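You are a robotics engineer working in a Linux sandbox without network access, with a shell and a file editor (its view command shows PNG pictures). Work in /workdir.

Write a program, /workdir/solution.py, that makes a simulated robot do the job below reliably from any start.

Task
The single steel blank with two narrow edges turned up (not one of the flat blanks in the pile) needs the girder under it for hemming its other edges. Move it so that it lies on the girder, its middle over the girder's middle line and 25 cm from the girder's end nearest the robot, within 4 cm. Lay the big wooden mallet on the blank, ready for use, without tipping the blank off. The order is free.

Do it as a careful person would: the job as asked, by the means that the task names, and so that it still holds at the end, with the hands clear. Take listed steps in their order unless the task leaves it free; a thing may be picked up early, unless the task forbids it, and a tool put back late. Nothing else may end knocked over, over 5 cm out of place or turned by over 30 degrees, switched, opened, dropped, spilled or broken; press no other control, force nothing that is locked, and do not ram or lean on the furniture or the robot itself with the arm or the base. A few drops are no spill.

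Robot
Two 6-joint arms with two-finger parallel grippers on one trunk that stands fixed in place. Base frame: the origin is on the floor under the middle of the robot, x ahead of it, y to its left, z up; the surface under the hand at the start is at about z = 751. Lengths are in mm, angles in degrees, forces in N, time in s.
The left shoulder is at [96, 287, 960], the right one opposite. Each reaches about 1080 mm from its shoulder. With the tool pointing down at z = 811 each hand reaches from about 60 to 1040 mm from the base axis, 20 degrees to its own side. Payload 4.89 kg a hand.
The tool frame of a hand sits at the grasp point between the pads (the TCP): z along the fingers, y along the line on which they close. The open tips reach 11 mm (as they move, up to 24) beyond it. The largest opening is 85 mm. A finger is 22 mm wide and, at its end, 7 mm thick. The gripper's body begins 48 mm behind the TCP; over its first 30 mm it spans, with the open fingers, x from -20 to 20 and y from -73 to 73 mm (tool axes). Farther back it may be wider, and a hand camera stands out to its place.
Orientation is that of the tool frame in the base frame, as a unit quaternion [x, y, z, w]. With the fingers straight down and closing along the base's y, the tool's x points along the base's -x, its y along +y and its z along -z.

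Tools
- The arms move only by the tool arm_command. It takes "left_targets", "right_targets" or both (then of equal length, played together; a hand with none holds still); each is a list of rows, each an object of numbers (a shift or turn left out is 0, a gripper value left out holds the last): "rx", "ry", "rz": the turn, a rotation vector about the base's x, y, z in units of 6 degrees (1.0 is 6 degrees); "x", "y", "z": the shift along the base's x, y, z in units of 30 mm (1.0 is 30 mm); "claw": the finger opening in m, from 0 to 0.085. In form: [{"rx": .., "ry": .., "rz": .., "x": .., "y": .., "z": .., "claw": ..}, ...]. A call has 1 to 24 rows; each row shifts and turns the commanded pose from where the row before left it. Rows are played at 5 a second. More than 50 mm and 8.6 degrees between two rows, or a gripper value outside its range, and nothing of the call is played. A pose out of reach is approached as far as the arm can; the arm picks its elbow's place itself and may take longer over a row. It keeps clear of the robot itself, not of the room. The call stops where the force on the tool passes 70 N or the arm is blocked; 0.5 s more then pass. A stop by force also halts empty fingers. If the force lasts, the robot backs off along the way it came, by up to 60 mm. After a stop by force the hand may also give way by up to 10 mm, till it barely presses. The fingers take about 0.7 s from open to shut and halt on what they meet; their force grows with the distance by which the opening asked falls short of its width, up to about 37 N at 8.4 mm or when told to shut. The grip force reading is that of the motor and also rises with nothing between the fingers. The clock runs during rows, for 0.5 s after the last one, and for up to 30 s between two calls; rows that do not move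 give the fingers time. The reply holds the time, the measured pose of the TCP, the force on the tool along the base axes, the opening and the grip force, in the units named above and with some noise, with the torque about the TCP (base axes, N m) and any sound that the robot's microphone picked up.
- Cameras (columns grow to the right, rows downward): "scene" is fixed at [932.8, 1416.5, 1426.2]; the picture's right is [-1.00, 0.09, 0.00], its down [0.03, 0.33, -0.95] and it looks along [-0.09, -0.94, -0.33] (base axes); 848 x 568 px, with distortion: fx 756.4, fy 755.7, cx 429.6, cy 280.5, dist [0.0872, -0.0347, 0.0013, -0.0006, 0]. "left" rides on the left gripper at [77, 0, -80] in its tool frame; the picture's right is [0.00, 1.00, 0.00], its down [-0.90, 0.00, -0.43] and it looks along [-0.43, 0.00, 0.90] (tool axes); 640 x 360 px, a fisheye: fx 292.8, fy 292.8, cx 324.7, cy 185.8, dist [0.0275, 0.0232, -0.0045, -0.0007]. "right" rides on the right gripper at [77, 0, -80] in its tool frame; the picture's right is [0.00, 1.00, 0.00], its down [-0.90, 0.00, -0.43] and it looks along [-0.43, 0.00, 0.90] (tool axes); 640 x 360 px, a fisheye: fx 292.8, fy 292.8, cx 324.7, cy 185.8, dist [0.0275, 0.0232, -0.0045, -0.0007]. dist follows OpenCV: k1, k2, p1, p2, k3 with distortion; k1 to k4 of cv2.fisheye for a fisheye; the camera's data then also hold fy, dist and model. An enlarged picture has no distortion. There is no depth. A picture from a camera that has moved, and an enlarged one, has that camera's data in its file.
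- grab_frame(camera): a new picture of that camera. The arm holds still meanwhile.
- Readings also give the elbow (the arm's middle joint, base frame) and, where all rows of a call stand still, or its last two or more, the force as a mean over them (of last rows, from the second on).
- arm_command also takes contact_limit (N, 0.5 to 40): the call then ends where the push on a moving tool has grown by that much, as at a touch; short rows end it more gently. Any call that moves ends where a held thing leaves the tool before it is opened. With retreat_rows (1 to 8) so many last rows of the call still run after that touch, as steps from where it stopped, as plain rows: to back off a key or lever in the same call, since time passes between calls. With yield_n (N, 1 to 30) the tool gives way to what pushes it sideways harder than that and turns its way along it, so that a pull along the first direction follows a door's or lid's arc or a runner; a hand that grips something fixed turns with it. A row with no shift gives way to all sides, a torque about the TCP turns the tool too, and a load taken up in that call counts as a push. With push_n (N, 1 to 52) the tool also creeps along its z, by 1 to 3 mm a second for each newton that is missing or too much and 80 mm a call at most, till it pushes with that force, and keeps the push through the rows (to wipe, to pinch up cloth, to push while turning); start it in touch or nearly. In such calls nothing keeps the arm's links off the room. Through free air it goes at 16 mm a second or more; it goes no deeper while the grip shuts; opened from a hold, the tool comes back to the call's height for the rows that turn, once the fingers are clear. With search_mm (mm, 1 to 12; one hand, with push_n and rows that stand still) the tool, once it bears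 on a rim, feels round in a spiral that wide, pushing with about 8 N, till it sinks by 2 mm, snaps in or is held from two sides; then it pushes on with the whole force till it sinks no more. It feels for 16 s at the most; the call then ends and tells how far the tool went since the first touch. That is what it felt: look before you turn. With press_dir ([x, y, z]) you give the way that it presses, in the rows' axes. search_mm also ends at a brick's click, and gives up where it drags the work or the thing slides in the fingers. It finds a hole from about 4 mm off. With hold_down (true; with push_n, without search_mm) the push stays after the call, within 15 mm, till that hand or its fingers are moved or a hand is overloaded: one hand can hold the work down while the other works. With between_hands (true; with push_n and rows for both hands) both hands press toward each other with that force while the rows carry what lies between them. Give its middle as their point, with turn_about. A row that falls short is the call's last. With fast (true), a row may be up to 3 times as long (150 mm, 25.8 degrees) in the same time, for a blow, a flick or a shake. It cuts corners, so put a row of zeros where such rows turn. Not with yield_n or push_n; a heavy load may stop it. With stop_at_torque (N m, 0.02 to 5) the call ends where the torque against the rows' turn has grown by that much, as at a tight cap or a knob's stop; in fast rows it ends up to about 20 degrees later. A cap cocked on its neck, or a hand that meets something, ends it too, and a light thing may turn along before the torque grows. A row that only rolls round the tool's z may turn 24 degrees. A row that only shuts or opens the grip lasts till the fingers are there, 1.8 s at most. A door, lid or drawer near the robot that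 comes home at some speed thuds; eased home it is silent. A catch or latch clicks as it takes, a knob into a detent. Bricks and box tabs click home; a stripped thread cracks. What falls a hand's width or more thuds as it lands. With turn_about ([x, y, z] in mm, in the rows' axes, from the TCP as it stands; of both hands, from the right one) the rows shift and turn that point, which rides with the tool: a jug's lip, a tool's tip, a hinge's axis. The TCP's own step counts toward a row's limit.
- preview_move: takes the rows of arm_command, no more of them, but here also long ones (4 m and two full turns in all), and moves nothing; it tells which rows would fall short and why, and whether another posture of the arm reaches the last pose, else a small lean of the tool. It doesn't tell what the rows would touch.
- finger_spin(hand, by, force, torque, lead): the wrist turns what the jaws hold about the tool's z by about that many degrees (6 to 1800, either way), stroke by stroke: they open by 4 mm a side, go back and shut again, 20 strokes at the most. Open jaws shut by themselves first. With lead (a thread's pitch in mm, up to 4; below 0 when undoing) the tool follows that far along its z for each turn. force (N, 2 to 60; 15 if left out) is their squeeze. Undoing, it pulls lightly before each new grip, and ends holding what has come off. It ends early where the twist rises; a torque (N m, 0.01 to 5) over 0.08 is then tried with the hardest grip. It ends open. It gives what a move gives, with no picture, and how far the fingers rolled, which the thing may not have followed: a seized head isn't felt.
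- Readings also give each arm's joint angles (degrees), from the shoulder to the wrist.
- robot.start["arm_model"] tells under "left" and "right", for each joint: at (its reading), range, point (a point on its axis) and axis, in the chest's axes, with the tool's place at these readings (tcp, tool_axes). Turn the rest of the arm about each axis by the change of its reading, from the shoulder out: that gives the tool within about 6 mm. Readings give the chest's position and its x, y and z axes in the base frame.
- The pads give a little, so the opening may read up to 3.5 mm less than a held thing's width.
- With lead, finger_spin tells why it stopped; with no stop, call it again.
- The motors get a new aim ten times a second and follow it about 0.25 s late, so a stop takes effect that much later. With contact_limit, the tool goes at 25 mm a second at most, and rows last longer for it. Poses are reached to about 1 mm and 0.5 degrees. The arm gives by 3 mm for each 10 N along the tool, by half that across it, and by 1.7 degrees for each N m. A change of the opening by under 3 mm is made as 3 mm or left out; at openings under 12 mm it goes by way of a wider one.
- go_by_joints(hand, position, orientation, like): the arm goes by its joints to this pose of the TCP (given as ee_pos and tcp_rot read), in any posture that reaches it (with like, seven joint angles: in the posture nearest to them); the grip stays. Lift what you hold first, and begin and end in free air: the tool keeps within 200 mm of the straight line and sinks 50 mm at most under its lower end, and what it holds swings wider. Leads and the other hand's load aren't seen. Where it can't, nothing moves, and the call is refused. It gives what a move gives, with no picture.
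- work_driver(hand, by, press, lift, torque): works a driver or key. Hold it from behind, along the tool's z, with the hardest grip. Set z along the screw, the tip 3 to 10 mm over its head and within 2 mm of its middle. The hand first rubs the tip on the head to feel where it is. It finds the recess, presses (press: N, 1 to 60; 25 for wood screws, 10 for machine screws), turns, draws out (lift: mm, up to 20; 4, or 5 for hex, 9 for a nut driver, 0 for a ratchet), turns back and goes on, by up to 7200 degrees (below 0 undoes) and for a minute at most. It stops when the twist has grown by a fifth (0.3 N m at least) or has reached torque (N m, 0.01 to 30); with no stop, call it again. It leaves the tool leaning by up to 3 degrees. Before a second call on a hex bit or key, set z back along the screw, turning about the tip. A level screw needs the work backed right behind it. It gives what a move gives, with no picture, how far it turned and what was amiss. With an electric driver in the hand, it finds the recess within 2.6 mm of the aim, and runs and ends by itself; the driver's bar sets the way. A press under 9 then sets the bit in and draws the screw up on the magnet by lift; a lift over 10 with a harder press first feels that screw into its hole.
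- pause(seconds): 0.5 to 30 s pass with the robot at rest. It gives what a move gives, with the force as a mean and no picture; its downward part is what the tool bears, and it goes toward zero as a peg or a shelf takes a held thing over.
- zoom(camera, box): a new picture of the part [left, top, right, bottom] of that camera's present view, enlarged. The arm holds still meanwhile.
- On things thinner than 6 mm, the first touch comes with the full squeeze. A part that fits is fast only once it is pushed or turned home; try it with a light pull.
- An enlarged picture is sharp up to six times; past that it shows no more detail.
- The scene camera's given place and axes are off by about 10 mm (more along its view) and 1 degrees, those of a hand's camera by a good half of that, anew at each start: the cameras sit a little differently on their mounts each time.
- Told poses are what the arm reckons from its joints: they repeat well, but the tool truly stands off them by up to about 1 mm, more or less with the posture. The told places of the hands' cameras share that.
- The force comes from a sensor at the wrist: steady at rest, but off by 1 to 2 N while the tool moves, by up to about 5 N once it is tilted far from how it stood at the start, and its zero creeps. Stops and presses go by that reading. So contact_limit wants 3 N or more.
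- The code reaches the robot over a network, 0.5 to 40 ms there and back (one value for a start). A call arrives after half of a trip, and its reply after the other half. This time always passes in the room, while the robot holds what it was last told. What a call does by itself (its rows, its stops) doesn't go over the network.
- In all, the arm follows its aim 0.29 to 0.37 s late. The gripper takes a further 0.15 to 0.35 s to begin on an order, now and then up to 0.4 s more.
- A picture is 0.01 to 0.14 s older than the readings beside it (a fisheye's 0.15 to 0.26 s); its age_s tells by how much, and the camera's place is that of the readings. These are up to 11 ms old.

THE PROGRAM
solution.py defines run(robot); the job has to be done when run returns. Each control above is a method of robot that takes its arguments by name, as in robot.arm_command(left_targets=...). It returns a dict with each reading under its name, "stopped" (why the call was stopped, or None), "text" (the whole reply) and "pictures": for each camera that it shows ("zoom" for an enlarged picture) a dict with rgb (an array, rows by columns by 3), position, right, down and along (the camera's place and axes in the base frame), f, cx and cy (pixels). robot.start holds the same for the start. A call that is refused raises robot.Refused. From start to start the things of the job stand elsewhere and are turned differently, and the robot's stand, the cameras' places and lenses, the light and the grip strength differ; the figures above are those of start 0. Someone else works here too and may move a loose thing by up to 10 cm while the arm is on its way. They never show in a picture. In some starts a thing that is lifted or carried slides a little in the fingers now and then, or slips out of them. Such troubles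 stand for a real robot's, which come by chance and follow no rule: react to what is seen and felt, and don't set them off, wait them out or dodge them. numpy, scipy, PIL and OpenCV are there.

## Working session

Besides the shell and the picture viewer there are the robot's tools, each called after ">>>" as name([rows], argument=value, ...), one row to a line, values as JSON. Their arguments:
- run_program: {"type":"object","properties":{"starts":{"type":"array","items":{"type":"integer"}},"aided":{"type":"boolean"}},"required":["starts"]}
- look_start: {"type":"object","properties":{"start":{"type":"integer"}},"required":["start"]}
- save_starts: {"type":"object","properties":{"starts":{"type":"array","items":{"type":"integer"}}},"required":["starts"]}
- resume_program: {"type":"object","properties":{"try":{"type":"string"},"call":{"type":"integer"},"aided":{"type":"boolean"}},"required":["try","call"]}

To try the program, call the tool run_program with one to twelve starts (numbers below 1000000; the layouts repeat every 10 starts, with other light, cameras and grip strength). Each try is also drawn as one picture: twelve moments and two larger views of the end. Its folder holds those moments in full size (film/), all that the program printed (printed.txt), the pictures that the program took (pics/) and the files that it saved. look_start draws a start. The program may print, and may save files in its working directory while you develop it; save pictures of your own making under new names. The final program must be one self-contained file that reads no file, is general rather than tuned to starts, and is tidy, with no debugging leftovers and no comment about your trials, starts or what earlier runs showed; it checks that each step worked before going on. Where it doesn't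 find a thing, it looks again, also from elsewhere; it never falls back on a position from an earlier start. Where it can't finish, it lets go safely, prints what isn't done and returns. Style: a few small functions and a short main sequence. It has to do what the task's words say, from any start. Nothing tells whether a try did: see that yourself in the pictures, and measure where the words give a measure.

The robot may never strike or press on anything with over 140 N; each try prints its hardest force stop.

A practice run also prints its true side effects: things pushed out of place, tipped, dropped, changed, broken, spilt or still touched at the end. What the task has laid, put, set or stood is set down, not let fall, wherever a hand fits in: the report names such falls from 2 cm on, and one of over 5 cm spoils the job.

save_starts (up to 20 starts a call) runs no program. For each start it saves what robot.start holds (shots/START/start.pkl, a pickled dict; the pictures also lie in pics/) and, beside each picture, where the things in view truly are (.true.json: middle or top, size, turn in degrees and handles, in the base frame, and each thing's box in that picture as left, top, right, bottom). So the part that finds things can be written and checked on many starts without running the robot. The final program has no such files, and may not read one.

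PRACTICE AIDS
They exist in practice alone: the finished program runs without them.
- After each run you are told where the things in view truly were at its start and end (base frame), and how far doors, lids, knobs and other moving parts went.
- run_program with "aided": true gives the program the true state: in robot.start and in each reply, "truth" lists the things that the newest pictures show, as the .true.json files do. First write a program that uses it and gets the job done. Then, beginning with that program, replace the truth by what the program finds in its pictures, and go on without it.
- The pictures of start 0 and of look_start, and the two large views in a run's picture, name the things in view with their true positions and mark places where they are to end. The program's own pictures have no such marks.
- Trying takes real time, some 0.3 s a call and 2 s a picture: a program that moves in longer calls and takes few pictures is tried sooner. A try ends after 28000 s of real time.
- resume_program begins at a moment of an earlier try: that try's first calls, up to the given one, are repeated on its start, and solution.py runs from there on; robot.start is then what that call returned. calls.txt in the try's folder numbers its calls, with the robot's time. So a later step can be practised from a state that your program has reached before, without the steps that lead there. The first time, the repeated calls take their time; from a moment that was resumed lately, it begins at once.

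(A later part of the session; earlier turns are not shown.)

```bash
cd /workdir && cat dev/main.py
```

```text
"""Draw the half-hemmed blank onto the girder and lay the wooden mallet on it.

Things are found by fitting their outlines to pairs of hand camera pictures.
A pose is an array: x, y, z, yaw, then the figures of the thing's shape.
Lengths are in mm, angles in degrees, forces in N.
"""
from collections import namedtuple

import cv2
import numpy as np
from scipy.optimize import minimize
from scipy.spatial.transform import Rotation as Rot

UP = np.array([0.0, 0.0, 1.0])
ARM_LENGTH = 800
CAMERA_IN_TOOL = (77, 0, -80)
WORK_AREA = np.array([540.0, 100.0, 930.0, 0.0])  # where the search for the girder begins
GIRDER_HEIGHT = 177
HEAD_RADIUS = 41.5
GOOD_FIT = 0.42

# Places in the girder's frame: along it from its near end, and to its left.
GOAL = (250, 0)
BLANK_AIM, BLANK_AIM_YAW = (250, -8), -7  # a little askew, so that it is clear of the timber block
TURNING_PLACE = (40, -540)
HANDOVER_PLACE = (-130, -80)


class Setback(Exception):
    """A step did not work."""


# ---------------------------------------------------------------- geometry

def turn(yaw, pitch=0.0, roll=0.0):
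    return Rot.from_euler("ZYX", [yaw, pitch, roll], degrees=True)


def downward(yaw, lean=0.0):
    """Tool orientation with the fingers down, their tips leaning toward yaw."""
    return turn(yaw, 180 - lean)


def level(yaw, rise=0.0):
    """Tool orientation with the fingers level, one above the other, and the camera on the left."""
    return turn(yaw, 90 - rise) * turn(90)


def wrap(angle):
    return (angle + 180) % 360 - 180


def unit(vector):
    return vector / np.linalg.norm(vector)


def bearing(vector):
    return np.degrees(np.arctan2(vector[1], vector[0]))


def gap(a, b):
    return np.hypot(a[0] - b[0], a[1] - b[1])


def at(pose, along=0.0, left=0.0, up=0.0):
    """A point of the pose's frame, in the base frame."""
    return pose[:3] + turn(pose[3]).apply([along, left, up])


def within(pose, point):
    """A point of the base frame, in the pose's frame."""
    return turn(-pose[3]).apply(point[:3] - pose[:3])


def drawn_back(pos, rot, distance):
    return pos - distance * rot.apply(UP), rot


def has_moved(before, after):
    return gap(before, after) > 18 or abs(wrap(before[3] - after[3])) > 5


# ---------------------------------------------------------------- the hands

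class Hand:
    def __init__(self, robot, side):
        self.robot, self.side, self.reply = robot, side, robot.start
        self.sign = 1 if side == "left" else -1
        self.base = np.add(robot.start["chest position"], robot.start["arm_model"][side]["point"][0])
        self.rest = self.base + (400, 110 * self.sign, 260), downward(0)

    def read(self, name):
        return np.array(self.reply[f"{self.side}_{name}"], float)

    @property
    def pos(self):
        return self.read("ee_pos")

    @property
    def rot(self):
        return Rot.from_quat(self.read("tcp_rot"))

    def posture(self, pos, rot):
        """Bearing of the arm's plane, and distance from shoulder to wrist, at a tool pose."""
        wrist = pos - rot.apply([0, 0, 242]) - self.base
        plane = bearing(wrist) + self.sign * np.degrees(np.arcsin(min(1, 133 / np.hypot(*wrist[:2]))))
        normal = turn(plane).apply([0, 1, 0])
        wrist -= 100 * unit(np.cross(rot.apply(UP), normal))
        return plane, np.linalg.norm(np.cross(wrist, normal))

    def reaches(self, *poses):
        return all(self.posture(*pose)[1] < ARM_LENGTH for pose in poses)

    def play(self, rows, **options):
        """Play rows and let the arm settle; tell why it stopped early, if it did."""
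        rows = rows + [{}, {}]
        for i in range(0, len(rows), 24):
            self.reply = self.robot.arm_command(**{f"{self.side}_targets": rows[i:i + 24]}, **options)
            if self.reply["stopped"]:
                return self.reply["stopped"]
        return None

    def rows_to(self, pos, rot, step):
        """Rows of a straight move, turning the way round that the last joint allows."""
        shift, swing = pos - self.pos, (rot * self.rot.inv()).as_rotvec(degrees=True)
        arm_turn = wrap(self.posture(pos, rot)[0] - self.posture(self.pos, self.rot)[0])
        last_joint = self.sign * self.read("joint angles")[6] + swing[2] - arm_turn
        spin = (wrap(last_joint) - last_joint) * UP
        count = int(max(np.linalg.norm(shift) / step, (np.linalg.norm(swing + spin)) / 6.5)) + 1
        part = np.linspace(0, 1, count + 1)[:, None]
        way = Rot.from_rotvec(part * spin, degrees=True) * Rot.from_rotvec(part * swing, degrees=True)
        return [dict(zip(("x", "y", "z", "rx", "ry", "rz"), np.r_[shift / count / 30, twist / 6].tolist()))
                for twist in (way[1:] * way[:-1].inv()).as_rotvec(degrees=True)]

    def move(self, pos, rot, step=40):
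        stopped = self.play(self.rows_to(pos, rot, step))
        if stopped or np.linalg.norm(self.pos - pos) > 25:
            raise Setback(stopped or f"the {self.side} hand fell short of its aim")

    def feel(self, pos, rot, force, step=5):
        """Move slowly; tell whether something was met on the way."""
        return bool(self.play(self.rows_to(pos, rot, step), contact_limit=float(force)))

    def refold(self, pos, rot, like):
        """Go to a pose in the posture nearest to the given joint angles."""
        self.reply = self.robot.go_by_joints(hand=self.side, position=pos.tolist(),
                                             orientation=rot.as_quat().tolist(), like=like)
        if self.reply["stopped"]:
            raise Setback(self.reply["stopped"])

    def grip(self, opening):
        self.play([{"claw": opening / 1000}])

    def park(self):
        if np.linalg.norm(self.pos - self.rest[0]) > 20:
            self.move(*self.rest)

    def picture(self):
        return with_edges(self.robot.grab_frame(camera=self.side)["pictures"][self.side])

    def survey(self, target, height, swing):
        """Two pictures of a place, taken side by side and as steeply as the arm's reach allows."""
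        yaw = bearing(target - self.base) + swing
        for lean in range(12, 70, 3):
            rot = downward(yaw, lean - 20)
            eye = target + turn(yaw).apply([-height * np.tan(np.radians(lean)), 0, height])
            poses = [(eye + rot.apply(np.subtract((0, side, 0), CAMERA_IN_TOOL)), rot) for side in (-110, 110)]
            if self.reaches(*poses):
                break
        pictures = []
        for pose in sorted(poses, key=lambda pose: gap(pose[0], self.pos)):
            self.move(*pose)
            pictures.append(self.picture())
        return pictures


# ---------------------------------------------------------------- outlines

def strokes(lines, spacing=8):
    """Polylines cut into short strokes: an array of (start, end) points."""
    pieces = []
    for line in lines:
        line = np.array([(*point, 0)[:3] for point in line], float)
        for a, b in zip(line, line[1:]):
            cuts = np.linspace(a, b, int(np.linalg.norm(b - a) / spacing) + 2)
            pieces += zip(cuts, cuts[1:])
    return np.array(pieces)


def girder_strokes():
    """The top face from its near end on. Crosswise ticks count against edges that run on past the end."""
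    sides = [[(0, 66.5), (230, 66.5)], [(0, -66.5), (450, -66.5)]]
    ticks = [[(x, y - 1), (x, y + 1)] for x in range(-70, -5, 8) for y in (-66.5, 66.5)]
    return strokes(sides + ticks + 3 * [[(0, -66.5), (0, 66.5)]])


def blank_strokes():
    """The notched rim, and the hole and slot of the lock end."""
    corner = np.array([(226, 0), (226, 114), (202, 138.5), (169, 138.5), (169, 168), (152, 185), (0, 185)])
    hole = [(11 * np.cos(t) - 143, 11 * np.sin(t)) for t in np.linspace(0, 2 * np.pi, 17)]
    slot = [(-189, -25), (-179, -25), (-179, 9), (-189, 9), (-189, -25)]
    return strokes([corner * (i, j) for i in (1, -1) for j in (1, -1)] + [hole, slot])


def flat_outline(model):
    """Outline of a flat thing. Its shape: size in percent off the usual, then any tilts."""
    return lambda shape, eye: (1 + shape[0] / 100) * model @ turn(0, *shape[1:]).as_matrix().T


def rod_lines(a, b, radius_a, radius_b, eye):
    """The two sides and the two ends of a round rod, as seen from the eye."""
    axis = unit(b - a)
    side = unit(np.cross(axis, eye - a))
    front = np.cross(side, axis)
    arc = np.linspace(0.3, np.pi - 0.3, 12)[:, None]
    sides = [np.linspace(a + s * radius_a * side + 6 * axis, b + s * radius_b * side - 6 * axis, 20) for s in (1, -1)]
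    return sides + [end + 0.9 * radius * (np.cos(arc) * side - np.sin(arc) * front * np.sign((eye - end) @ out))
                    for end, radius, out in ((a, radius_a, -axis), (b, radius_b, axis))]


def handle_end(shape):
    return np.array([-314 * (1 + shape[0] / 100), 0, 15 - HEAD_RADIUS - shape[1]])


def mallet_outline(shape, eye):
    """Outline about the head's middle. Its shape: size in percent and head radius in mm off the usual."""
    size, radius, butt = 1 + shape[0] / 100, HEAD_RADIUS + shape[1], handle_end(shape)
    face = np.array([0, 74 * size, 0])
    head = rod_lines(-face, face, radius, radius, eye)
    handle = rod_lines(0.2 * butt, butt, 13 * size, 16 * size, eye)
    return np.concatenate([np.stack([line[:-1], line[1:]], 1) for line in head + handle[:2] + [handle[3][::3]]])


# spread: how far x, y, z, yaw and each figure of the shape may be off; sweep: the range of yaw that is searched
Thing = namedtuple("Thing", "name outline spread sweep")
GIRDER = Thing("girder", flat_outline(girder_strokes()), (6, 6, 12, 1.5, 2), 25)
BLANK = Thing("blank", flat_outline(blank_strokes()), (6, 6, 12, 1.5, 2, 1.5, 1.5), 50)
MALLET = Thing("mallet", mallet_outline, (6, 6, 12, 2, 4, 2), 180)


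# ---------------------------------------------------------------- seeing

def project(pic, points):
    axes = np.array([pic["right"], pic["down"], pic["along"]])
    x, y, z = np.moveaxis((points - pic["position"]) @ axes.T, -1, 0)
    off_axis = np.hypot(x, y) + 1e-9
    angle = np.arctan2(off_axis, z)
    gain = angle * np.polyval([*pic["dist"][::-1], 1], np.minimum(angle, 1.5) ** 2) / off_axis
    return np.stack([pic["cx"] + pic["f"] * gain * x, pic["cy"] + pic["fy"] * gain * y], -1)


def sample(image, pixels):
    return cv2.remap(image, np.float32(pixels), None, cv2.INTER_LINEAR)


def blur(image, sigma):
    return cv2.GaussianBlur(image, (0, 0), sigma)


def edge_field(rgb, clear):
    """For each pixel, cosine and sine of twice the direction of its edge, times a strength of up to 1."""
    light_and_colour = np.float32([[1 / 3, 1 / 3, 1 / 3], [1.5, 0, -1.5], [1, -2, 1]])
    dy, dx = np.gradient(blur(np.log(np.float32(rgb) + 15) @ light_and_colour.T, 1), axis=(0, 1))
    power = (dx * dx + dy * dy).sum(2)
    weight = cv2.erode(clear, np.ones((7, 7))) / (power + 0.7 * blur(power, 5) + np.median(power[clear > 0.5]) + 1e-9)
    return np.dstack([(dy * dy - dx * dx).sum(2), -2 * (dx * dy).sum(2)]) * weight[..., None]


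def directions(ends):
    """The directions of strokes, in the form that edge_field gives."""
    dx, dy = (ends[:, 1] - ends[:, 0]).T
    return np.c_[dx * dx - dy * dy, 2 * dx * dy] / (dx * dx + dy * dy + 1e-9)[:, None]


def with_edges(pic):
    """The picture with its clear part (no lens rim, no open fingers) and its coarse and fine edges."""
    row, col = np.indices(pic["rgb"].shape[:2])
    side = abs(col - pic["cx"])
    fingers = (side > 80) & (row > 222 + 0.6 * np.maximum(side - 150, 0))
    clear = np.float32((np.hypot(side, row - pic["cy"]) < 315) & ~fingers)
    fine = np.dstack([edge_field(pic["rgb"], clear), clear])
    return dict(pic, clear=clear, coarse=blur(fine, 2.5), fine=fine)


def outline_seen(thing, pose, eye):
    frame = turn(pose[3]).as_matrix()
    return thing.outline(pose[4:], (eye - pose[:3]) @ frame) @ frame.T + pose[:3]


def fit_of(thing, pose, pictures, edges="fine"):
    """How well the visible part of the outline lies on edges, from 0 to 1."""
    total = seen = 0
    for pic in pictures:
        ends = project(pic, outline_seen(thing, pose, pic["position"]))
        found = sample(pic[edges], ends.mean(1)[None])[0]
        total += (found[:, :2] * directions(ends)).sum(1).mean()
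        seen += found[:, 2].mean()
    return total / max(seen, 0.6 * len(pictures))


def stencil_scores(field, ends):
    """The match of strokes (in cells, about their origin) at every cell of an edge field."""
    half = int(abs(ends).max()) + 2
    stencil = np.zeros((2 * half + 1, 2 * half + 1, 2), np.float32)
    col, row = np.rint(ends.mean(1) + half).astype(int).T
    np.add.at(stencil, (row, col), directions(ends))
    return sum(cv2.filter2D(field[..., k], -1, stencil[..., k], borderType=cv2.BORDER_CONSTANT) for k in (0, 1))


def rough_poses(thing, pictures, guess, radius, cell=3):
    """The likeliest poses within a radius of the guess, from a top view at its height."""
    steps = np.arange(-radius - 350, radius + 350, cell)
    x, y = np.meshgrid(steps, steps)
    plane = guess[:3] + np.dstack([x, y, 0 * x])
    field = 0
    for pic in pictures:
        pixels = project(pic, plane)
        field += blur(edge_field(sample(pic["rgb"], pixels), sample(pic["clear"], pixels)), 1.5)
    eye = np.mean([pic["position"] for pic in pictures], axis=0)
    best, best_yaw = np.full(x.shape, -np.inf), np.zeros(x.shape)
    for yaw in guess[3] + np.arange(-thing.sweep, thing.sweep + 1, 2.5):
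        ends = outline_seen(thing, np.r_[guess[:3], yaw, guess[4:]], eye) - guess[:3]
        scores = stencil_scores(field, ends[..., :2] / cell)
        best_yaw[scores > best] = yaw
        best = np.maximum(best, scores)
    best[np.hypot(x, y) > radius] = -np.inf
    for _ in range(5):
        peak = np.unravel_index(best.argmax(), best.shape)
        yield np.r_[plane[peak], best_yaw[peak], guess[4:]]
        best[np.hypot(x - x[peak], y - y[peak]) < 15] = -np.inf


def refined(thing, pictures, pose):
    change = np.zeros(len(pose))
    for edges, size in (("coarse", 0.8), ("fine", 0.4)):
        simplex = change + size * np.eye(len(pose) + 1, len(pose))
        change = minimize(lambda c: 0.003 * c[2:] @ c[2:] - fit_of(thing, pose + c * thing.spread, pictures, edges),
                          change, method="Nelder-Mead",
                          options=dict(initial_simplex=simplex, xatol=0.03, fatol=1e-3, maxfev=400)).x
    return pose + change * thing.spread


def locate(thing, pictures, guess, radius):
    """The thing's pose near the guess, or None if the pictures don't show it there."""
    guess = np.pad(guess, (0, len(thing.spread) - len(guess)))
    poses = [refined(thing, pictures, pose) for pose in rough_poses(thing, pictures, guess, radius)]
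    best = max(poses, key=lambda pose: fit_of(thing, pose, pictures))
    return best if fit_of(thing, best, pictures) > GOOD_FIT else None


def find(thing, hand, guess, radius):
    """Look for a thing on the girder's level, if need be from several sides."""
    for height, swing in ((420, 0), (380, -18), (460, 18)):
        pose = locate(thing, hand.survey(guess[:3], height, swing), guess, radius)
        if pose is not None:
            return pose
    raise Setback(f"the {thing.name} was not found")


def find_girder(hand):
    """The middle of the near end of the girder's top, once two looks agree on it."""
    girder = find(GIRDER, hand, WORK_AREA, 300)
    for _ in range(3):
        before, girder = girder, find(GIRDER, hand, np.r_[at(girder, 100), girder[3]], 250)
        if not has_moved(before, girder):
            return girder
    raise Setback("the looks at the girder don't agree")


# ---------------------------------------------------------------- the blank

def pinch_pose(girder, blank):
    """Where to take the blank's near end by its faces, with the lower finger beside the girder."""
    for spot in ((-196, 102), (-196, 120), (-142, 158)):
        if within(girder, at(blank, *spot))[1] > 100:
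            pos = blank[:3] + turn(blank[3], *blank[5:]).apply([*spot, 5])
            return pos, level(blank[3] - 10)
    raise Setback("no free edge of the blank is in reach")


def pinch_blank(left, right, girder, blank):
    """Close in on the blank, watching that it stays where it was, and take it."""
    for _ in range(3):
        left.move(*drawn_back(*pinch_pose(girder, blank), 160))
        for distance in (65, 0):
            left.move(*drawn_back(*pinch_pose(girder, blank), distance), step=15)
            before, blank = blank, find(BLANK, right, blank[:4], 200)
            if has_moved(before, blank):
                left.move(*drawn_back(left.pos, left.rot, 160 - distance))
                break
        else:
            left.grip(0)
            return blank
    raise Setback("the blank does not stay in one place")


def draw_blank(left, right, girder, blank):
    """Draw the held blank to its place, barely raised, and make up for any sliding in the fingers."""
    aim = np.r_[at(girder, *BLANK_AIM), girder[3] + BLANK_AIM_YAW]
    for _ in range(4):
        yaw = bearing(left.rot.apply(UP))
        new_yaw = max(yaw + aim[3] - blank[3], girder[3] - 40)
        pos = at(np.r_[aim[:3], blank[3] + new_yaw - yaw], *within(blank, left.pos)[:2])
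        height = max(blank[2], girder[2]) + 20
        left.move(np.r_[left.pos[:2], height], level(yaw, 2), step=6)
        left.move(np.r_[pos[:2], height], level(new_yaw, 2), step=14)
        left.feel(pos + 2 * UP, level(new_yaw), 15, step=3)
        blank = find(BLANK, right, aim, 330)
        if gap(at(blank, -170, 120), left.pos) > 80:
            raise Setback("the blank did not follow the hand")
        if gap(blank, aim) < 7 and abs(blank[3] - aim[3]) < 3:
            return


def shift_blank(left, right, girder, blank):
    pos, rot = drawn_back(*pinch_pose(girder, blank), 160)
    left.refold(pos + 200 * UP, rot, like=[-23, 10, 0, 110, 30, -60, 90])
    try:
        draw_blank(left, right, girder, pinch_blank(left, right, girder, blank))
    finally:
        left.grip(85)
        left.move(*drawn_back(left.pos, left.rot, 85), step=15)
        left.move(left.pos + 220 * UP, left.rot)
        left.refold(*left.rest, like=[-15, 0, 0, 90, 90, 90, -15])


# ---------------------------------------------------------------- the mallet

def hands_for(left, right, girder, place):
    """The hand that works at a place, and the other one."""
    return (right, left) if within(girder, place)[1] < -200 else (left, right)


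def find_mallet(left, right, girder, first):
    """Look at the given places first, then all round the girder; on the bench and on the blank."""
    places = [at(girder, *spot) for spot in ((130, -500), (-130, -100), (250, 0), (-80, -450), (380, -480), (50, 280))]
    for swing in (0, 25):
        for place in first + places:
            hand, other = hands_for(left, right, girder, place)
            other.park()
            levels = [girder[2] + HEAD_RADIUS - drop for drop in (GIRDER_HEIGHT, 0)]
            if gap(place, at(girder, *GOAL)) < 260:
                levels.reverse()
            pictures = hand.survey(np.r_[place[:2], levels[0]], girder[2] + 440 - levels[0], swing)
            for height in levels:
                mallet = locate(MALLET, pictures, np.r_[place[:2], height, 0], 300)
                if mallet is not None:
                    return mallet
    raise Setback("the mallet was not found")


def handle_pose(mallet, lean, clearance):
    """The tool astride the handle, that far from the head."""
    return at(mallet, -HEAD_RADIUS - mallet[5] - clearance, 0, -9), downward(mallet[3], lean)


def can_handle(hand, mallet, lean, room):
    pos, rot = handle_pose(mallet, lean, 20)
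    return hand.reaches((pos, rot), (pos + 60 * UP, rot), drawn_back(pos, rot, room))


def take_mallet(hand, mallet, lean):
    """Grip the handle hard by the head, so that the head can't sag, and lift it. Gives its weight."""
    for distance in (220, 120):
        hand.move(*drawn_back(*handle_pose(mallet, lean, 32), distance))
        close_up = MALLET._replace(spread=(5, 5, 2, 2, 1, 1), sweep=10)
        before, mallet = mallet, locate(close_up, [hand.picture()], mallet, 60)
        if mallet is None or gap(before, mallet) > 30:
            raise Setback("the mallet is no longer where it was")
    empty = hand.read("ft_force")[2]
    pos, rot = handle_pose(mallet, lean, 32)
    if hand.feel(pos + 10 * UP, rot, 8):
        raise Setback("the fingers met something above the handle")
    hand.grip(42)
    lift = 6 if hand.feel(pos, rot, 6, step=3) else 0
    hand.move(np.r_[handle_pose(mallet, lean, 8)[0][:2], hand.pos[2] + lift], rot, step=4)
    hand.grip(0)
    if not holds_handle(hand):
        raise Setback("the fingers missed the handle")
    hand.move(hand.pos + 55 * UP, rot, step=10)
    return empty - hand.read("ft_force")[2]


def holds_handle(hand):
    return 15 < hand.read("width") < 38


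def route(girder, mallet, lean, laid):
    """Tool poses: low over the bench to the girder's end, then, if it is to be laid, along the girder."""
    yaw, low, high = girder[3], mallet[2] + 46 - girder[2], 92
    along, left, up = within(girder, mallet)
    poses = []
    if left < -200:
        if along > -60 or abs(wrap(mallet[3] - yaw - 90)) > 45:
            poses += [(at(girder, *TURNING_PLACE, low), downward(heading, lean)) for heading in (mallet[3], yaw + 90)]
            poses += [(at(girder, HANDOVER_PLACE[0], -400, low), downward(yaw + 90, lean))]
        poses += [(at(girder, *HANDOVER_PLACE, low), downward(yaw + 90, lean))]
    if laid is not None:
        pos, rot = poses[-1] if poses else handle_pose(mallet, lean, 8)
        poses += [(np.r_[pos[:2], girder[2] + high], rot)]
        if up < 0:
            poses += [(at(girder, 110, 0, high), downward(yaw, lean))]
        poses += [(np.r_[handle_pose(laid, lean, 16)[0][:2], girder[2] + high], downward(yaw, lean))]
    return poses


def shift_mallet(left, right, girder, blank, mallet):
    """Lay the mallet on the blank, or else where the other hand can take it. Gives where it was let go."""
    hand, other = hands_for(left, right, girder, mallet)
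    other.park()
    along = within(girder, blank)[0] - handle_end(mallet[4:])[0] / 2 - 27
    laid = np.r_[at(girder, along, 0, HEAD_RADIUS), girder[3], mallet[4:]]
    lean = next((lean for lean in (20, 10, 0, -10) if can_handle(hand, mallet, lean, 220)), None)
    if lean is None:
        raise Setback("the mallet is out of reach")
    poses = route(girder, mallet, lean, laid if hand is left or can_handle(hand, laid, lean, 160) else None)
    weight = 10
    try:
        weight = take_mallet(hand, mallet, lean)
        for pose in poses:
            hand.move(*pose, step=25)
    finally:
        if holds_handle(hand):
            hand.feel(np.r_[hand.pos[:2], girder[2] - GIRDER_HEIGHT + 15], hand.rot, np.clip(weight + 10, 12, 40), step=3)
        hand.grip(85)
        hand.move(*drawn_back(hand.pos, hand.rot, np.clip(girder[2] + 180 - hand.pos[2], 0, 220)), step=25)
    return hand.pos


def lies_on(blank, mallet):
    ends = [within(blank, point) for point in (at(mallet, 20), at(mallet, *handle_end(mallet[4:])))]
    return all(abs(along) < 226 and abs(left) < 90 and -20 < up < 70 for along, left, up in ends)


# ---------------------------------------------------------------- the job

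def run(robot):
    left, right = Hand(robot, "left"), Hand(robot, "right")
    girder, hint, set_down = None, [], False
    undone = "the blank is not in its place and the mallet is not on it"
    for _ in range(12):
        try:
            left.park()
            if girder is None:
                girder = find_girder(right)
            blank = find(BLANK, right, np.r_[at(girder, 350, 70), girder[3]], 330)
            if gap(blank, at(girder, *GOAL)) > 25:
                shift_blank(left, right, girder, blank)
                continue
            undone = "the mallet is not laid on the blank"
            mallet = find_mallet(left, right, girder, hint)
            if set_down and lies_on(blank, mallet):
                undone = None
                break
            set_down = False
            hint = [shift_mallet(left, right, girder, blank, mallet)]
            set_down = True
        except (Setback, robot.Refused) as setback:
            print("Setback:", setback)
    left.park()
    right.park()
    print(f"Not done: {undone}." if undone else "Done.")
```

```bash
cd /workdir && cat dev/probe.py; ls runs; ls runs/007_start13; cat runs/007_start13/log.txt | cut -c1-230 | head -120
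```

```text
# ---- development probe
import pickle as _pk, contextlib as _cl
np.set_printoptions(precision=1, suppress=True, linewidth=200)
_TR, _LOG, _T = {}, [], [0]
def _hd(d): return np.array([np.cos(np.radians(d)), np.sin(np.radians(d)), 0])
def _true(name):
    t = _TR.get({'girder': 'steel girder', 'blank': 'half-hemmed blank', 'mallet': 'wooden mallet'}[name])
    if not t: return None
    c = np.array(t['centre'])
    if name == 'girder':
        p = c - 800 * _hd(t['yaw'] + 90); p[2] = t['foot_top_z'][1]; return np.r_[p, t['yaw'] + 90, t['tilt']]
    if name == 'blank': return np.r_[c, t['yaw'] + 90, t['tilt']]
    k = t['size'][0] / 2 - 12 - t['size'][2] / 2
    return np.r_[c + _hd(t['yaw']) * k + UP * k * np.sin(np.radians(t['tilt'])), t['yaw'], t['tilt']]
_locate = locate
def locate(thing, pictures, guess, radius):
    p = _locate(thing, pictures, guess, radius); t = _true(thing.name)
    _LOG.append(dict(name=thing.name, spread=thing.spread, sweep=thing.sweep, pics=[{k: v for k, v in q.items() if k not in ('clear', 'coarse', 'fine')} for q in pictures], guess=guess, radius=radius, pose=p, true=t))
    s = f'SEE {len(_LOG)-1} t{_T[0]} {thing.name}{len(pictures)} '
    if p is None: print(s, 'NONE', t)
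    else: print(s, f'{fit_of(thing, p, pictures):.2f}', p, '' if t is None else f'err {np.r_[p[:3]-t[:3], wrap(p[3]-t[3])]} tilt {t[4]}')
    return p
_play = Hand.play
def _p(s, rows, **o):
    r = _play(s, rows, **o); _T[0] = s.reply['time']
    extra = [l for l in s.reply['text'].split('\n') if not l.startswith(('left', 'right', 'chest', 'time'))]
    print(' ', s.side[0], _T[0], s.pos, 'F', s.read('ft_force'), 'T', s.read('torque') * 10, 'w', s.read('width'), s.read('gripper_force'), 'q', s.read('joint angles').round().astype(int), o or '', ('TXT', extra) if extra else '')
    return r
Hand.play = _p
class _R:
    def __init__(s, r): s._r = r
    def __getattr__(s, k): return getattr(s._r, k)
    def grab_frame(s, **k):
        f = s._r.grab_frame(**k); _TR.update({x['name']: x for x in f.get('truth') or []}); return f
_run = run
def run(robot):
    _TR.update({x['name']: x for x in robot.start.get('truth') or []})
    try:
        with open('log.txt', 'w') as f, _cl.redirect_stdout(f):
            _run(_R(robot))
    finally:
        _pk.dump(_LOG, open('log.pkl', 'wb'))
        print(''.join(l for l in open('log.txt') if not l.startswith(('SEE', ' '))))
002_start3
003_start0
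004_start0
005_start3
005_start9
006_start1
006_start10
006_start13
006_start19
006_start2
006_start4
006_start5
006_start6
006_start7
006_start8
007_start13
007_start22
007_start9
calls.txt
film
film.png
log.pkl
log.txt
pics
printed.txt
solution.py
  l 2.2 [ 459.4  530.1 1219.9] F [ 0.  -0.1  0. ] T [ 0.1 -0.2  0.1] w 85.2 0.1 q [-34 -12   0  89  77  90 -34]  
  r 4.8 [ 578.   -19.7 1266.2] F [ 0.3  0.  -0.1] T [0.1 0.4 0. ] w 85.2 0.1 q [ 26  28   0  35  62  91 -21]  
  r 7.0 [ 417.1  128.3 1268. ] F [0.2 0.1 0.8] T [-0.2  0.1  0.1] w 85.2 0.0 q [45 28  0 35 61 90 -2]  
SEE 0 t7.0 girder2  0.63 [579.5 257.3 929.4  -1.1  -2.8] err [-1.6 10.4 12.4 -0.1] tilt 0.0
  r 9.3 [ 476.9  197.6 1288.8] F [0.3 0.  0.7] T [-0.1  0.7  0.2] w 85.2 0.0 q [46 34  0 26 74 90 -2]  
  r 11.6 [ 638.9   48.5 1289.2] F [ 0.2 -0.2  0.8] T [-0.1  0.6  0.2] w 85.2 0.1 q [ 27  34   0  26  73  86 -20]  
SEE 1 t11.6 girder2  0.62 [579.  254.7 925.9  -0.5  -2.2] err [-2.1  7.7  8.9  0.5] tilt 0.0
  r 13.8 [ 726.7    3.2 1311.2] F [ 0.7 -0.4  0.4] T [0.2 1.5 0.8] w 85.2 0.1 q [ 20  30   0  37  93  80 -18]  
  r 16.1 [ 583.9  171.8 1310.8] F [1.6 0.2 0.3] T [-0.3  2.5  0.8] w 85.2 0.0 q [38 30  0 37 96 90 -2]  
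SEE 2 t16.1 blank2  0.60 [1057.9  412.   929.6    3.     0.2   -0.5   -0.7] err [-4.1  6.  13.6  1. ] tilt 1.0
  l 23.2 [697.6 522.9 931.8] F [-3.6  5.2 -1.8] T [-0.3 -3.1 -5.5] w 85.2 0.0 q [-37  23   0 121  55 -46  90]  
  l 25.6 [792.2 511.6 931.7] F [-4.   4.8 -2.3] T [-0.2 -3.7 -4.9] w 85.2 0.2 q [-29  32   0 106  47 -54  90]  
  r 27.0 [ 626.5  196.  1326.9] F [ 1.5 -0.5 -0.2] T [0.7 2.1 1.2] w 85.2 0.0 q [38 37  0 27 98 89 -2]  
  r 29.2 [ 769.1   26.1 1326.1] F [ 1.4 -0.2  0.4] T [0.  2.4 0.9] w 85.2 0.1 q [ 20  37   0  27  96  79 -17]  
SEE 3 t29.2 blank2  0.64 [1055.9  408.6  930.1    2.7   -0.2   -0.7   -0.9] err [-6.1  2.6 14.1  0.7] tilt 1.0
  l 32.3 [854.7 501.8 931. ] F [-4.2  4.6 -2.4] T [-0.3 -4.2 -4.6] w 85.2 0.0 q [-25  38   0  95  42 -58  90]  
  r 33.5 [ 764.7   24.3 1326.9] F [2.2 0.4 0.3] T [-0.4  3.1  1. ] w 85.2 0.0 q [ 20  36   0  29  97  79 -17]  
  r 35.7 [ 624.8  192.3 1326.6] F [ 2.1 -0.3  0.4] T [0.2 3.2 1.4] w 85.2 0.0 q [ 38  35   0  30 100  89  -1]  
SEE 4 t35.7 blank2  0.61 [1056.2  409.   929.6    2.6   -0.    -0.6   -0.8] err [-5.8  3.  13.6  0.6] tilt 1.0
  l 39.8 [854.7 502.4 931.6] F [-3.2  4.7 -2.1] T [ 2.3  1.9 -5.7] w 1.5 15.8 q [-25  38   0  94  41 -57  89]  
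  l 41.5 [855.  501.7 950.4] F [-3.6  4.3 -8.5] T [ 3.5  4.2 -4.6] w 4.8 19.6 q [-25  37   0  95  45 -57  92]  
  l 46.1 [647.8 373.4 949.1] F [-4.2  5.2 -7.5] T [2.4 3.7 0.9] w 5.6 19.4 q [-26  16   0 132  61 -46  93]  
  l 48.7 [647.  371.1 929. ] F [-4.2  3.2 -7.5] T [ 1.3  1.9 -4. ] w 1.5 15.6 q [-26  18   0 131  59 -46  90] {'contact_limit': 15.0} 
  r 50.3 [ 547.6  147.3 1300.9] F [ 1.7 -0.3  0.8] T [0.2 2.8 0.9] w 85.2 0.1 q [39 27  0 41 89 90 -2]  
  r 52.5 [ 691.9  -20.5 1300.9] F [1.3 0.7 0.2] T [-0.8  2.2  0.5] w 85.2 0.1 q [ 19  26   0  42  88  82 -20]  
SEE 5 t52.5 blank2  0.64 [859.9 296.1 936.6   8.2   0.    0.8   1.3] err [-4.1  3.1 12.6  1.2] tilt 2.0
  l 55.9 [647.4 370.9 956.3] F [-4.4  3.6 -8.1] T [ 1.9  4.3 -4.4] w 4.8 19.6 q [-26  14   0 131  57 -47  92]  
  l 57.5 [644.1 374.8 957. ] F [-5.   3.4 -7.3] T [2.5 4.7 6.1] w 6.0 19.6 q [-33  18   0 126  59 -24  95]  
  l 60.5 [644.1 374.7 928. ] F [-4.7  2.5 -6.4] T [1.5 3.3 0. ] w 2.0 16.3 q [-33  22   0 126  58 -23  91] {'contact_limit': 15.0} 
  r 61.6 [ 691.7  -19.7 1300.5] F [ 1.7 -0.9  0. ] T [1.3 2.6 1.2] w 85.2 0.0 q [ 19  26   0  41  88  82 -20]  
  r 63.9 [ 547.4  145.9 1300.2] F [ 1.5 -0.5  0.8] T [0.6 2.6 0.8] w 85.2 0.0 q [39 26  0 43 91 89 -2]  
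SEE 6 t63.9 blank2  0.65 [854.5 292.6 935.8   6.9   0.2   0.7   1. ] err [-3.5  3.6 11.8  0.9] tilt 1.0
  l 67.3 [644.  374.7 955.7] F [-3.7  1.8 -7.7] T [ 2.2  5.3 -0.4] w 4.8 20.6 q [-33  18   0 126  58 -23  94]  
  l 69.8 [629.  349.3 955.2] F [-5.2  3.4 -7.2] T [1.7 5.9 5.8] w 6.0 19.1 q [-32  18   0 126  61 -17  96]  
  l 73.8 [629.4 349.6 927.9] F [-4.2  0.9 -6.7] T [1.4 4.  0.6] w 2.0 15.8 q [-33  22   0 125  58 -16  91] {'contact_limit': 15.0} 
  r 75.0 [ 548.6  146.6 1300.8] F [2.  0.2 0.9] T [-0.5  3.2  0.8] w 85.2 0.1 q [39 26  0 41 90 89 -2]  
  r 77.2 [ 690.9  -19.2 1300.5] F [1.  0.2 1. ] T [-0.7  2.   0.5] w 85.2 0.0 q [ 20  26   0  41  88  82 -20]  
SEE 7 t77.2 blank2  0.66 [842.4 272.7 935.3   8.9   0.1   0.6   1. ] err [-3.6  3.7 11.3  0.9] tilt 1.0
  l 80.7 [629.1 350.4 956.1] F [-3.3  2.  -7.9] T [1.8 5.9 2. ] w 5.3 20.2 q [-33  18   0 126  61 -17  96]  
  l 83.2 [616.3 319.3 954.5] F [-4.7  3.2 -7.2] T [2.2 5.9 7.7] w 5.6 20.0 q [-30  16   0 129  60 -20  95]  
  l 86.0 [615.7 318.1 931.6] F [-5.7  0.2  5.8] T [1.6 7.1 1.7] w 1.5 16.2 q [-30  19   0 128  56 -20  89] {'contact_limit': 15.0} 
  r 87.2 [ 690.8  -20.2 1300.9] F [1.  0.1 1.1] T [-0.4  2.   0.4] w 85.2 0.0 q [ 19  26   0  41  88  82 -20]  
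  r 89.4 [ 547.5  146.3 1301. ] F [1.5 0.  0.6] T [0.  2.3 0.7] w 85.2 0.0 q [39 26  0 42 91 89 -2]  
SEE 8 t89.4 blank2  0.64 [832.4 252.2 936.9  12.2   0.2   0.9   1.4] err [-3.6  3.2 11.9  1.2] tilt 2.0
  l 100.9 [615.7 318.1 942. ] F [-7.   1.1 43.4] T [0.9 5.7 3.7] w 22.4 0.1 q [-29  18   0 126  51 -20  87]  
  l 103.9 [550.4 375.4 929.4] F [-4.6  2.1 -1.2] T [-1.  -1.8  2.9] w 84.8 0.0 q [-44  14   0 137  66  -5  94]  
  l 106.1 [ 550.3  375.6 1149.8] F [-4.9  2.3 -1.1] T [-1.  -2.1  2.9] w 84.8 0.1 q [-44 -10   0 120  22  -5  93]  
  r 110.8 [ 583.6  171.1 1311.2] F [1.3 0.  0.7] T [-0.3  2.1  0.6] w 85.2 0.1 q [38 30  0 37 95 89 -2]  
  r 113.0 [ 726.8    4.2 1311.2] F [2.1 0.3 0.2] T [-0.4  3.   0.8] w 85.2 0.1 q [ 20  30   0  37  94  80 -18]  
SEE 9 t113.0 blank2  0.66 [803.6 271.6 927.2   9.1   0.5  -0.5   0.2] err [-1.4  2.6  9.2  1.1] tilt 0.0
Setback: it found no way there; nothing moved
  r 115.6 [ 725.9    3.5 1311.3] F [2.4 0.3 0.8] T [-0.7  3.6  1. ] w 85.2 0.0 q [ 20  30   0  37  94  81 -18]  
  r 117.9 [ 583.9  170.4 1311.6] F [ 2.1 -0.2  0.3] T [0.2 3.  1.1] w 85.2 0.0 q [38 30  0 38 96 89 -2]  
SEE 10 t117.9 blank2  0.66 [802.9 271.3 927.5   9.2   0.4  -0.5   0.2] err [-2.1  2.3  9.5  1.2] tilt 0.0
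Setback: it found no way there; nothing moved
  r 120.5 [ 583.8  171.4 1311.2] F [ 1.4 -0.4  0.2] T [0.5 2.  0.9] w 85.2 0.0 q [38 31  0 36 95 89 -2]  
  r 122.8 [ 726.3    3.2 1311.1] F [1.8 0.3 0.3] T [-0.5  2.7  0.7] w 85.2 0.0 q [ 20  30   0  37  94  81 -18]  
SEE 11 t122.8 blank2  0.65 [802.5 270.9 927.9   9.1   0.2  -0.6   0.3] err [-2.5  1.9  9.9  1.1] tilt 0.0
Setback: it found no way there; nothing moved
  r 125.3 [ 727.     3.9 1312.2] F [1.6 0.  0.4] T [-0.1  2.5  0.8] w 85.2 0.0 q [ 20  30   0  37  94  81 -18]  
  r 127.5 [ 583.5  171.  1311.8] F [ 1.8 -0.3  0.6] T [0.2 2.9 1. ] w 85.2 0.1 q [38 30  0 36 95 89 -2]  
SEE 12 t127.5 blank2  0.65 [802.4 270.8 928.2   9.1   0.1  -0.6   0.4] err [-2.6  1.8 10.2  1.1] tilt 0.0
Setback: it found no way there; nothing moved
  r 130.2 [ 583.4  170.6 1311.4] F [2.1 0.4 0.2] T [-0.5  2.8  0.8] w 85.2 0.0 q [38 30  0 38 96 89 -2]  
  r 132.4 [ 726.7    3.8 1310.8] F [1.3 1.  0.2] T [-1.4  2.   0.2] w 85.2 0.0 q [ 20  30   0  36  93  80 -18]  
SEE 13 t132.4 blank2  0.65 [802.3 270.3 928.8   9.1   0.   -0.6   0.2] err [-2.7  1.3 10.8  1.1] tilt 0.0
Setback: it found no way there; nothing moved
  r 135.0 [ 726.2    3.2 1311.7] F [ 1.7 -0.1  0.4] T [0.  2.5 0.9] w 85.2 0.0 q [ 20  30   0  37  94  80 -18]  
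  r 137.2 [ 583.1  171.8 1311.4] F [ 1.4  0.5 -0.3] T [-0.5  1.7  0.4] w 85.2 0.1 q [38 30  0 38 96 89 -2]  
SEE 14 t137.2 blank2  0.67 [802.5 270.8 928.3   9.1   0.2  -0.5   0.1] err [-2.5  1.8 10.3  1.1] tilt 0.0
Setback: it found no way there; nothing moved
  r 139.7 [ 584.   170.8 1311.6] F [ 1.2 -0.2  1. ] T [-0.1  2.3  0.6] w 85.2 0.1 q [38 30  0 36 95 89 -2]  
  r 142.0 [ 726.1    3.1 1311.9] F [1.2 1.1 0.4] T [-1.5  1.9  0.1] w 85.2 0.2 q [ 20  30   0  37  94  80 -19]  
SEE 15 t142.0 blank2  0.64 [803.3 270.8 927.    9.1   0.4  -0.5   0.3] err [-1.7  1.8  9.   1.1] tilt 0.0
Setback: it found no way there; nothing moved
  r 144.5 [ 726.6    4.  1310.8] F [ 1.6 -0.2  0.8] T [-0.1  2.6  0.9] w 85.2 0.0 q [ 20  30   0  37  94  80 -19]  
  r 146.8 [ 584.2  170.8 1311.6] F [2.3 0.3 0.8] T [-0.7  3.5  0.9] w 85.2 0.1 q [38 30  0 37 95 89 -2]  
SEE 16 t146.8 blank2  0.66 [802.5 270.8 928.2   9.2   0.1  -0.5   0.3] err [-2.5  1.8 10.2  1.2] tilt 0.0
Setback: it found no way there; nothing moved
  r 149.3 [ 582.5  170.5 1311.7] F [2.8 0.3 0.2] T [-0.3  3.7  1.1] w 85.2 0.1 q [38 30  0 37 95 89 -2]  
  r 151.5 [ 726.8    3.7 1311.6] F [1.2 0.8 0.3] T [-1.2  1.9  0.2] w 85.2 0.1 q [ 20  30   0  37  94  80 -18]  
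SEE 17 t151.5 blank2  0.66 [802.5 270.6 928.4   9.2   0.1  -0.6   0.2] err [-2.5  1.6 10.4  1.2] tilt 0.0
Setback: it found no way there; nothing moved
  r 154.1 [ 726.9    3.7 1311.5] F [1.7 0.3 0. ] T [-0.3  2.5  0.8] w 85.2 0.2 q [ 20  30   0  37  94  80 -19]  
  r 156.3 [ 582.6  170.9 1311.4] F [2.3 0.3 0.7] T [-0.4  3.5  0.9] w 85.2 0.1 q [38 30  0 38 96 89 -2]  
SEE 18 t156.3 blank2  0.65 [802.5 271.  927.9   9.1   0.2  -0.5   0.2] err [-2.5  2.   9.9  1.1] tilt 0.0
Setback: it found no way there; nothing moved
  r 158.9 [ 584.8  171.1 1311.8] F [1.6 0.2 0.9] T [-0.4  2.6  0.8] w 85.2 0.1 q [38 31  0 36 95 89 -1]  
  r 161.1 [ 726.3    3.3 1311.7] F [1.9 0.8 1. ] T [-1.4  3.   0.6] w 85.2 0.0 q [ 20  30   0  36  93  80 -19]  
SEE 19 t161.1 blank2  0.65 [802.7 271.1 928.    9.1   0.2  -0.6   0.2] err [-2.3  2.1 10.   1.1] tilt 0.0
Setback: it found no way there; nothing moved
  r 166.6 [ 460.5 -529.4 1219.7] F [0.6 1.1 0.9] T [-1.5  0.7  0. ] w 85.2 0.2 q [-34 -12   0  90  78  90 -34]  
Not done: the blank is not in its place and the mallet is not on it.
```

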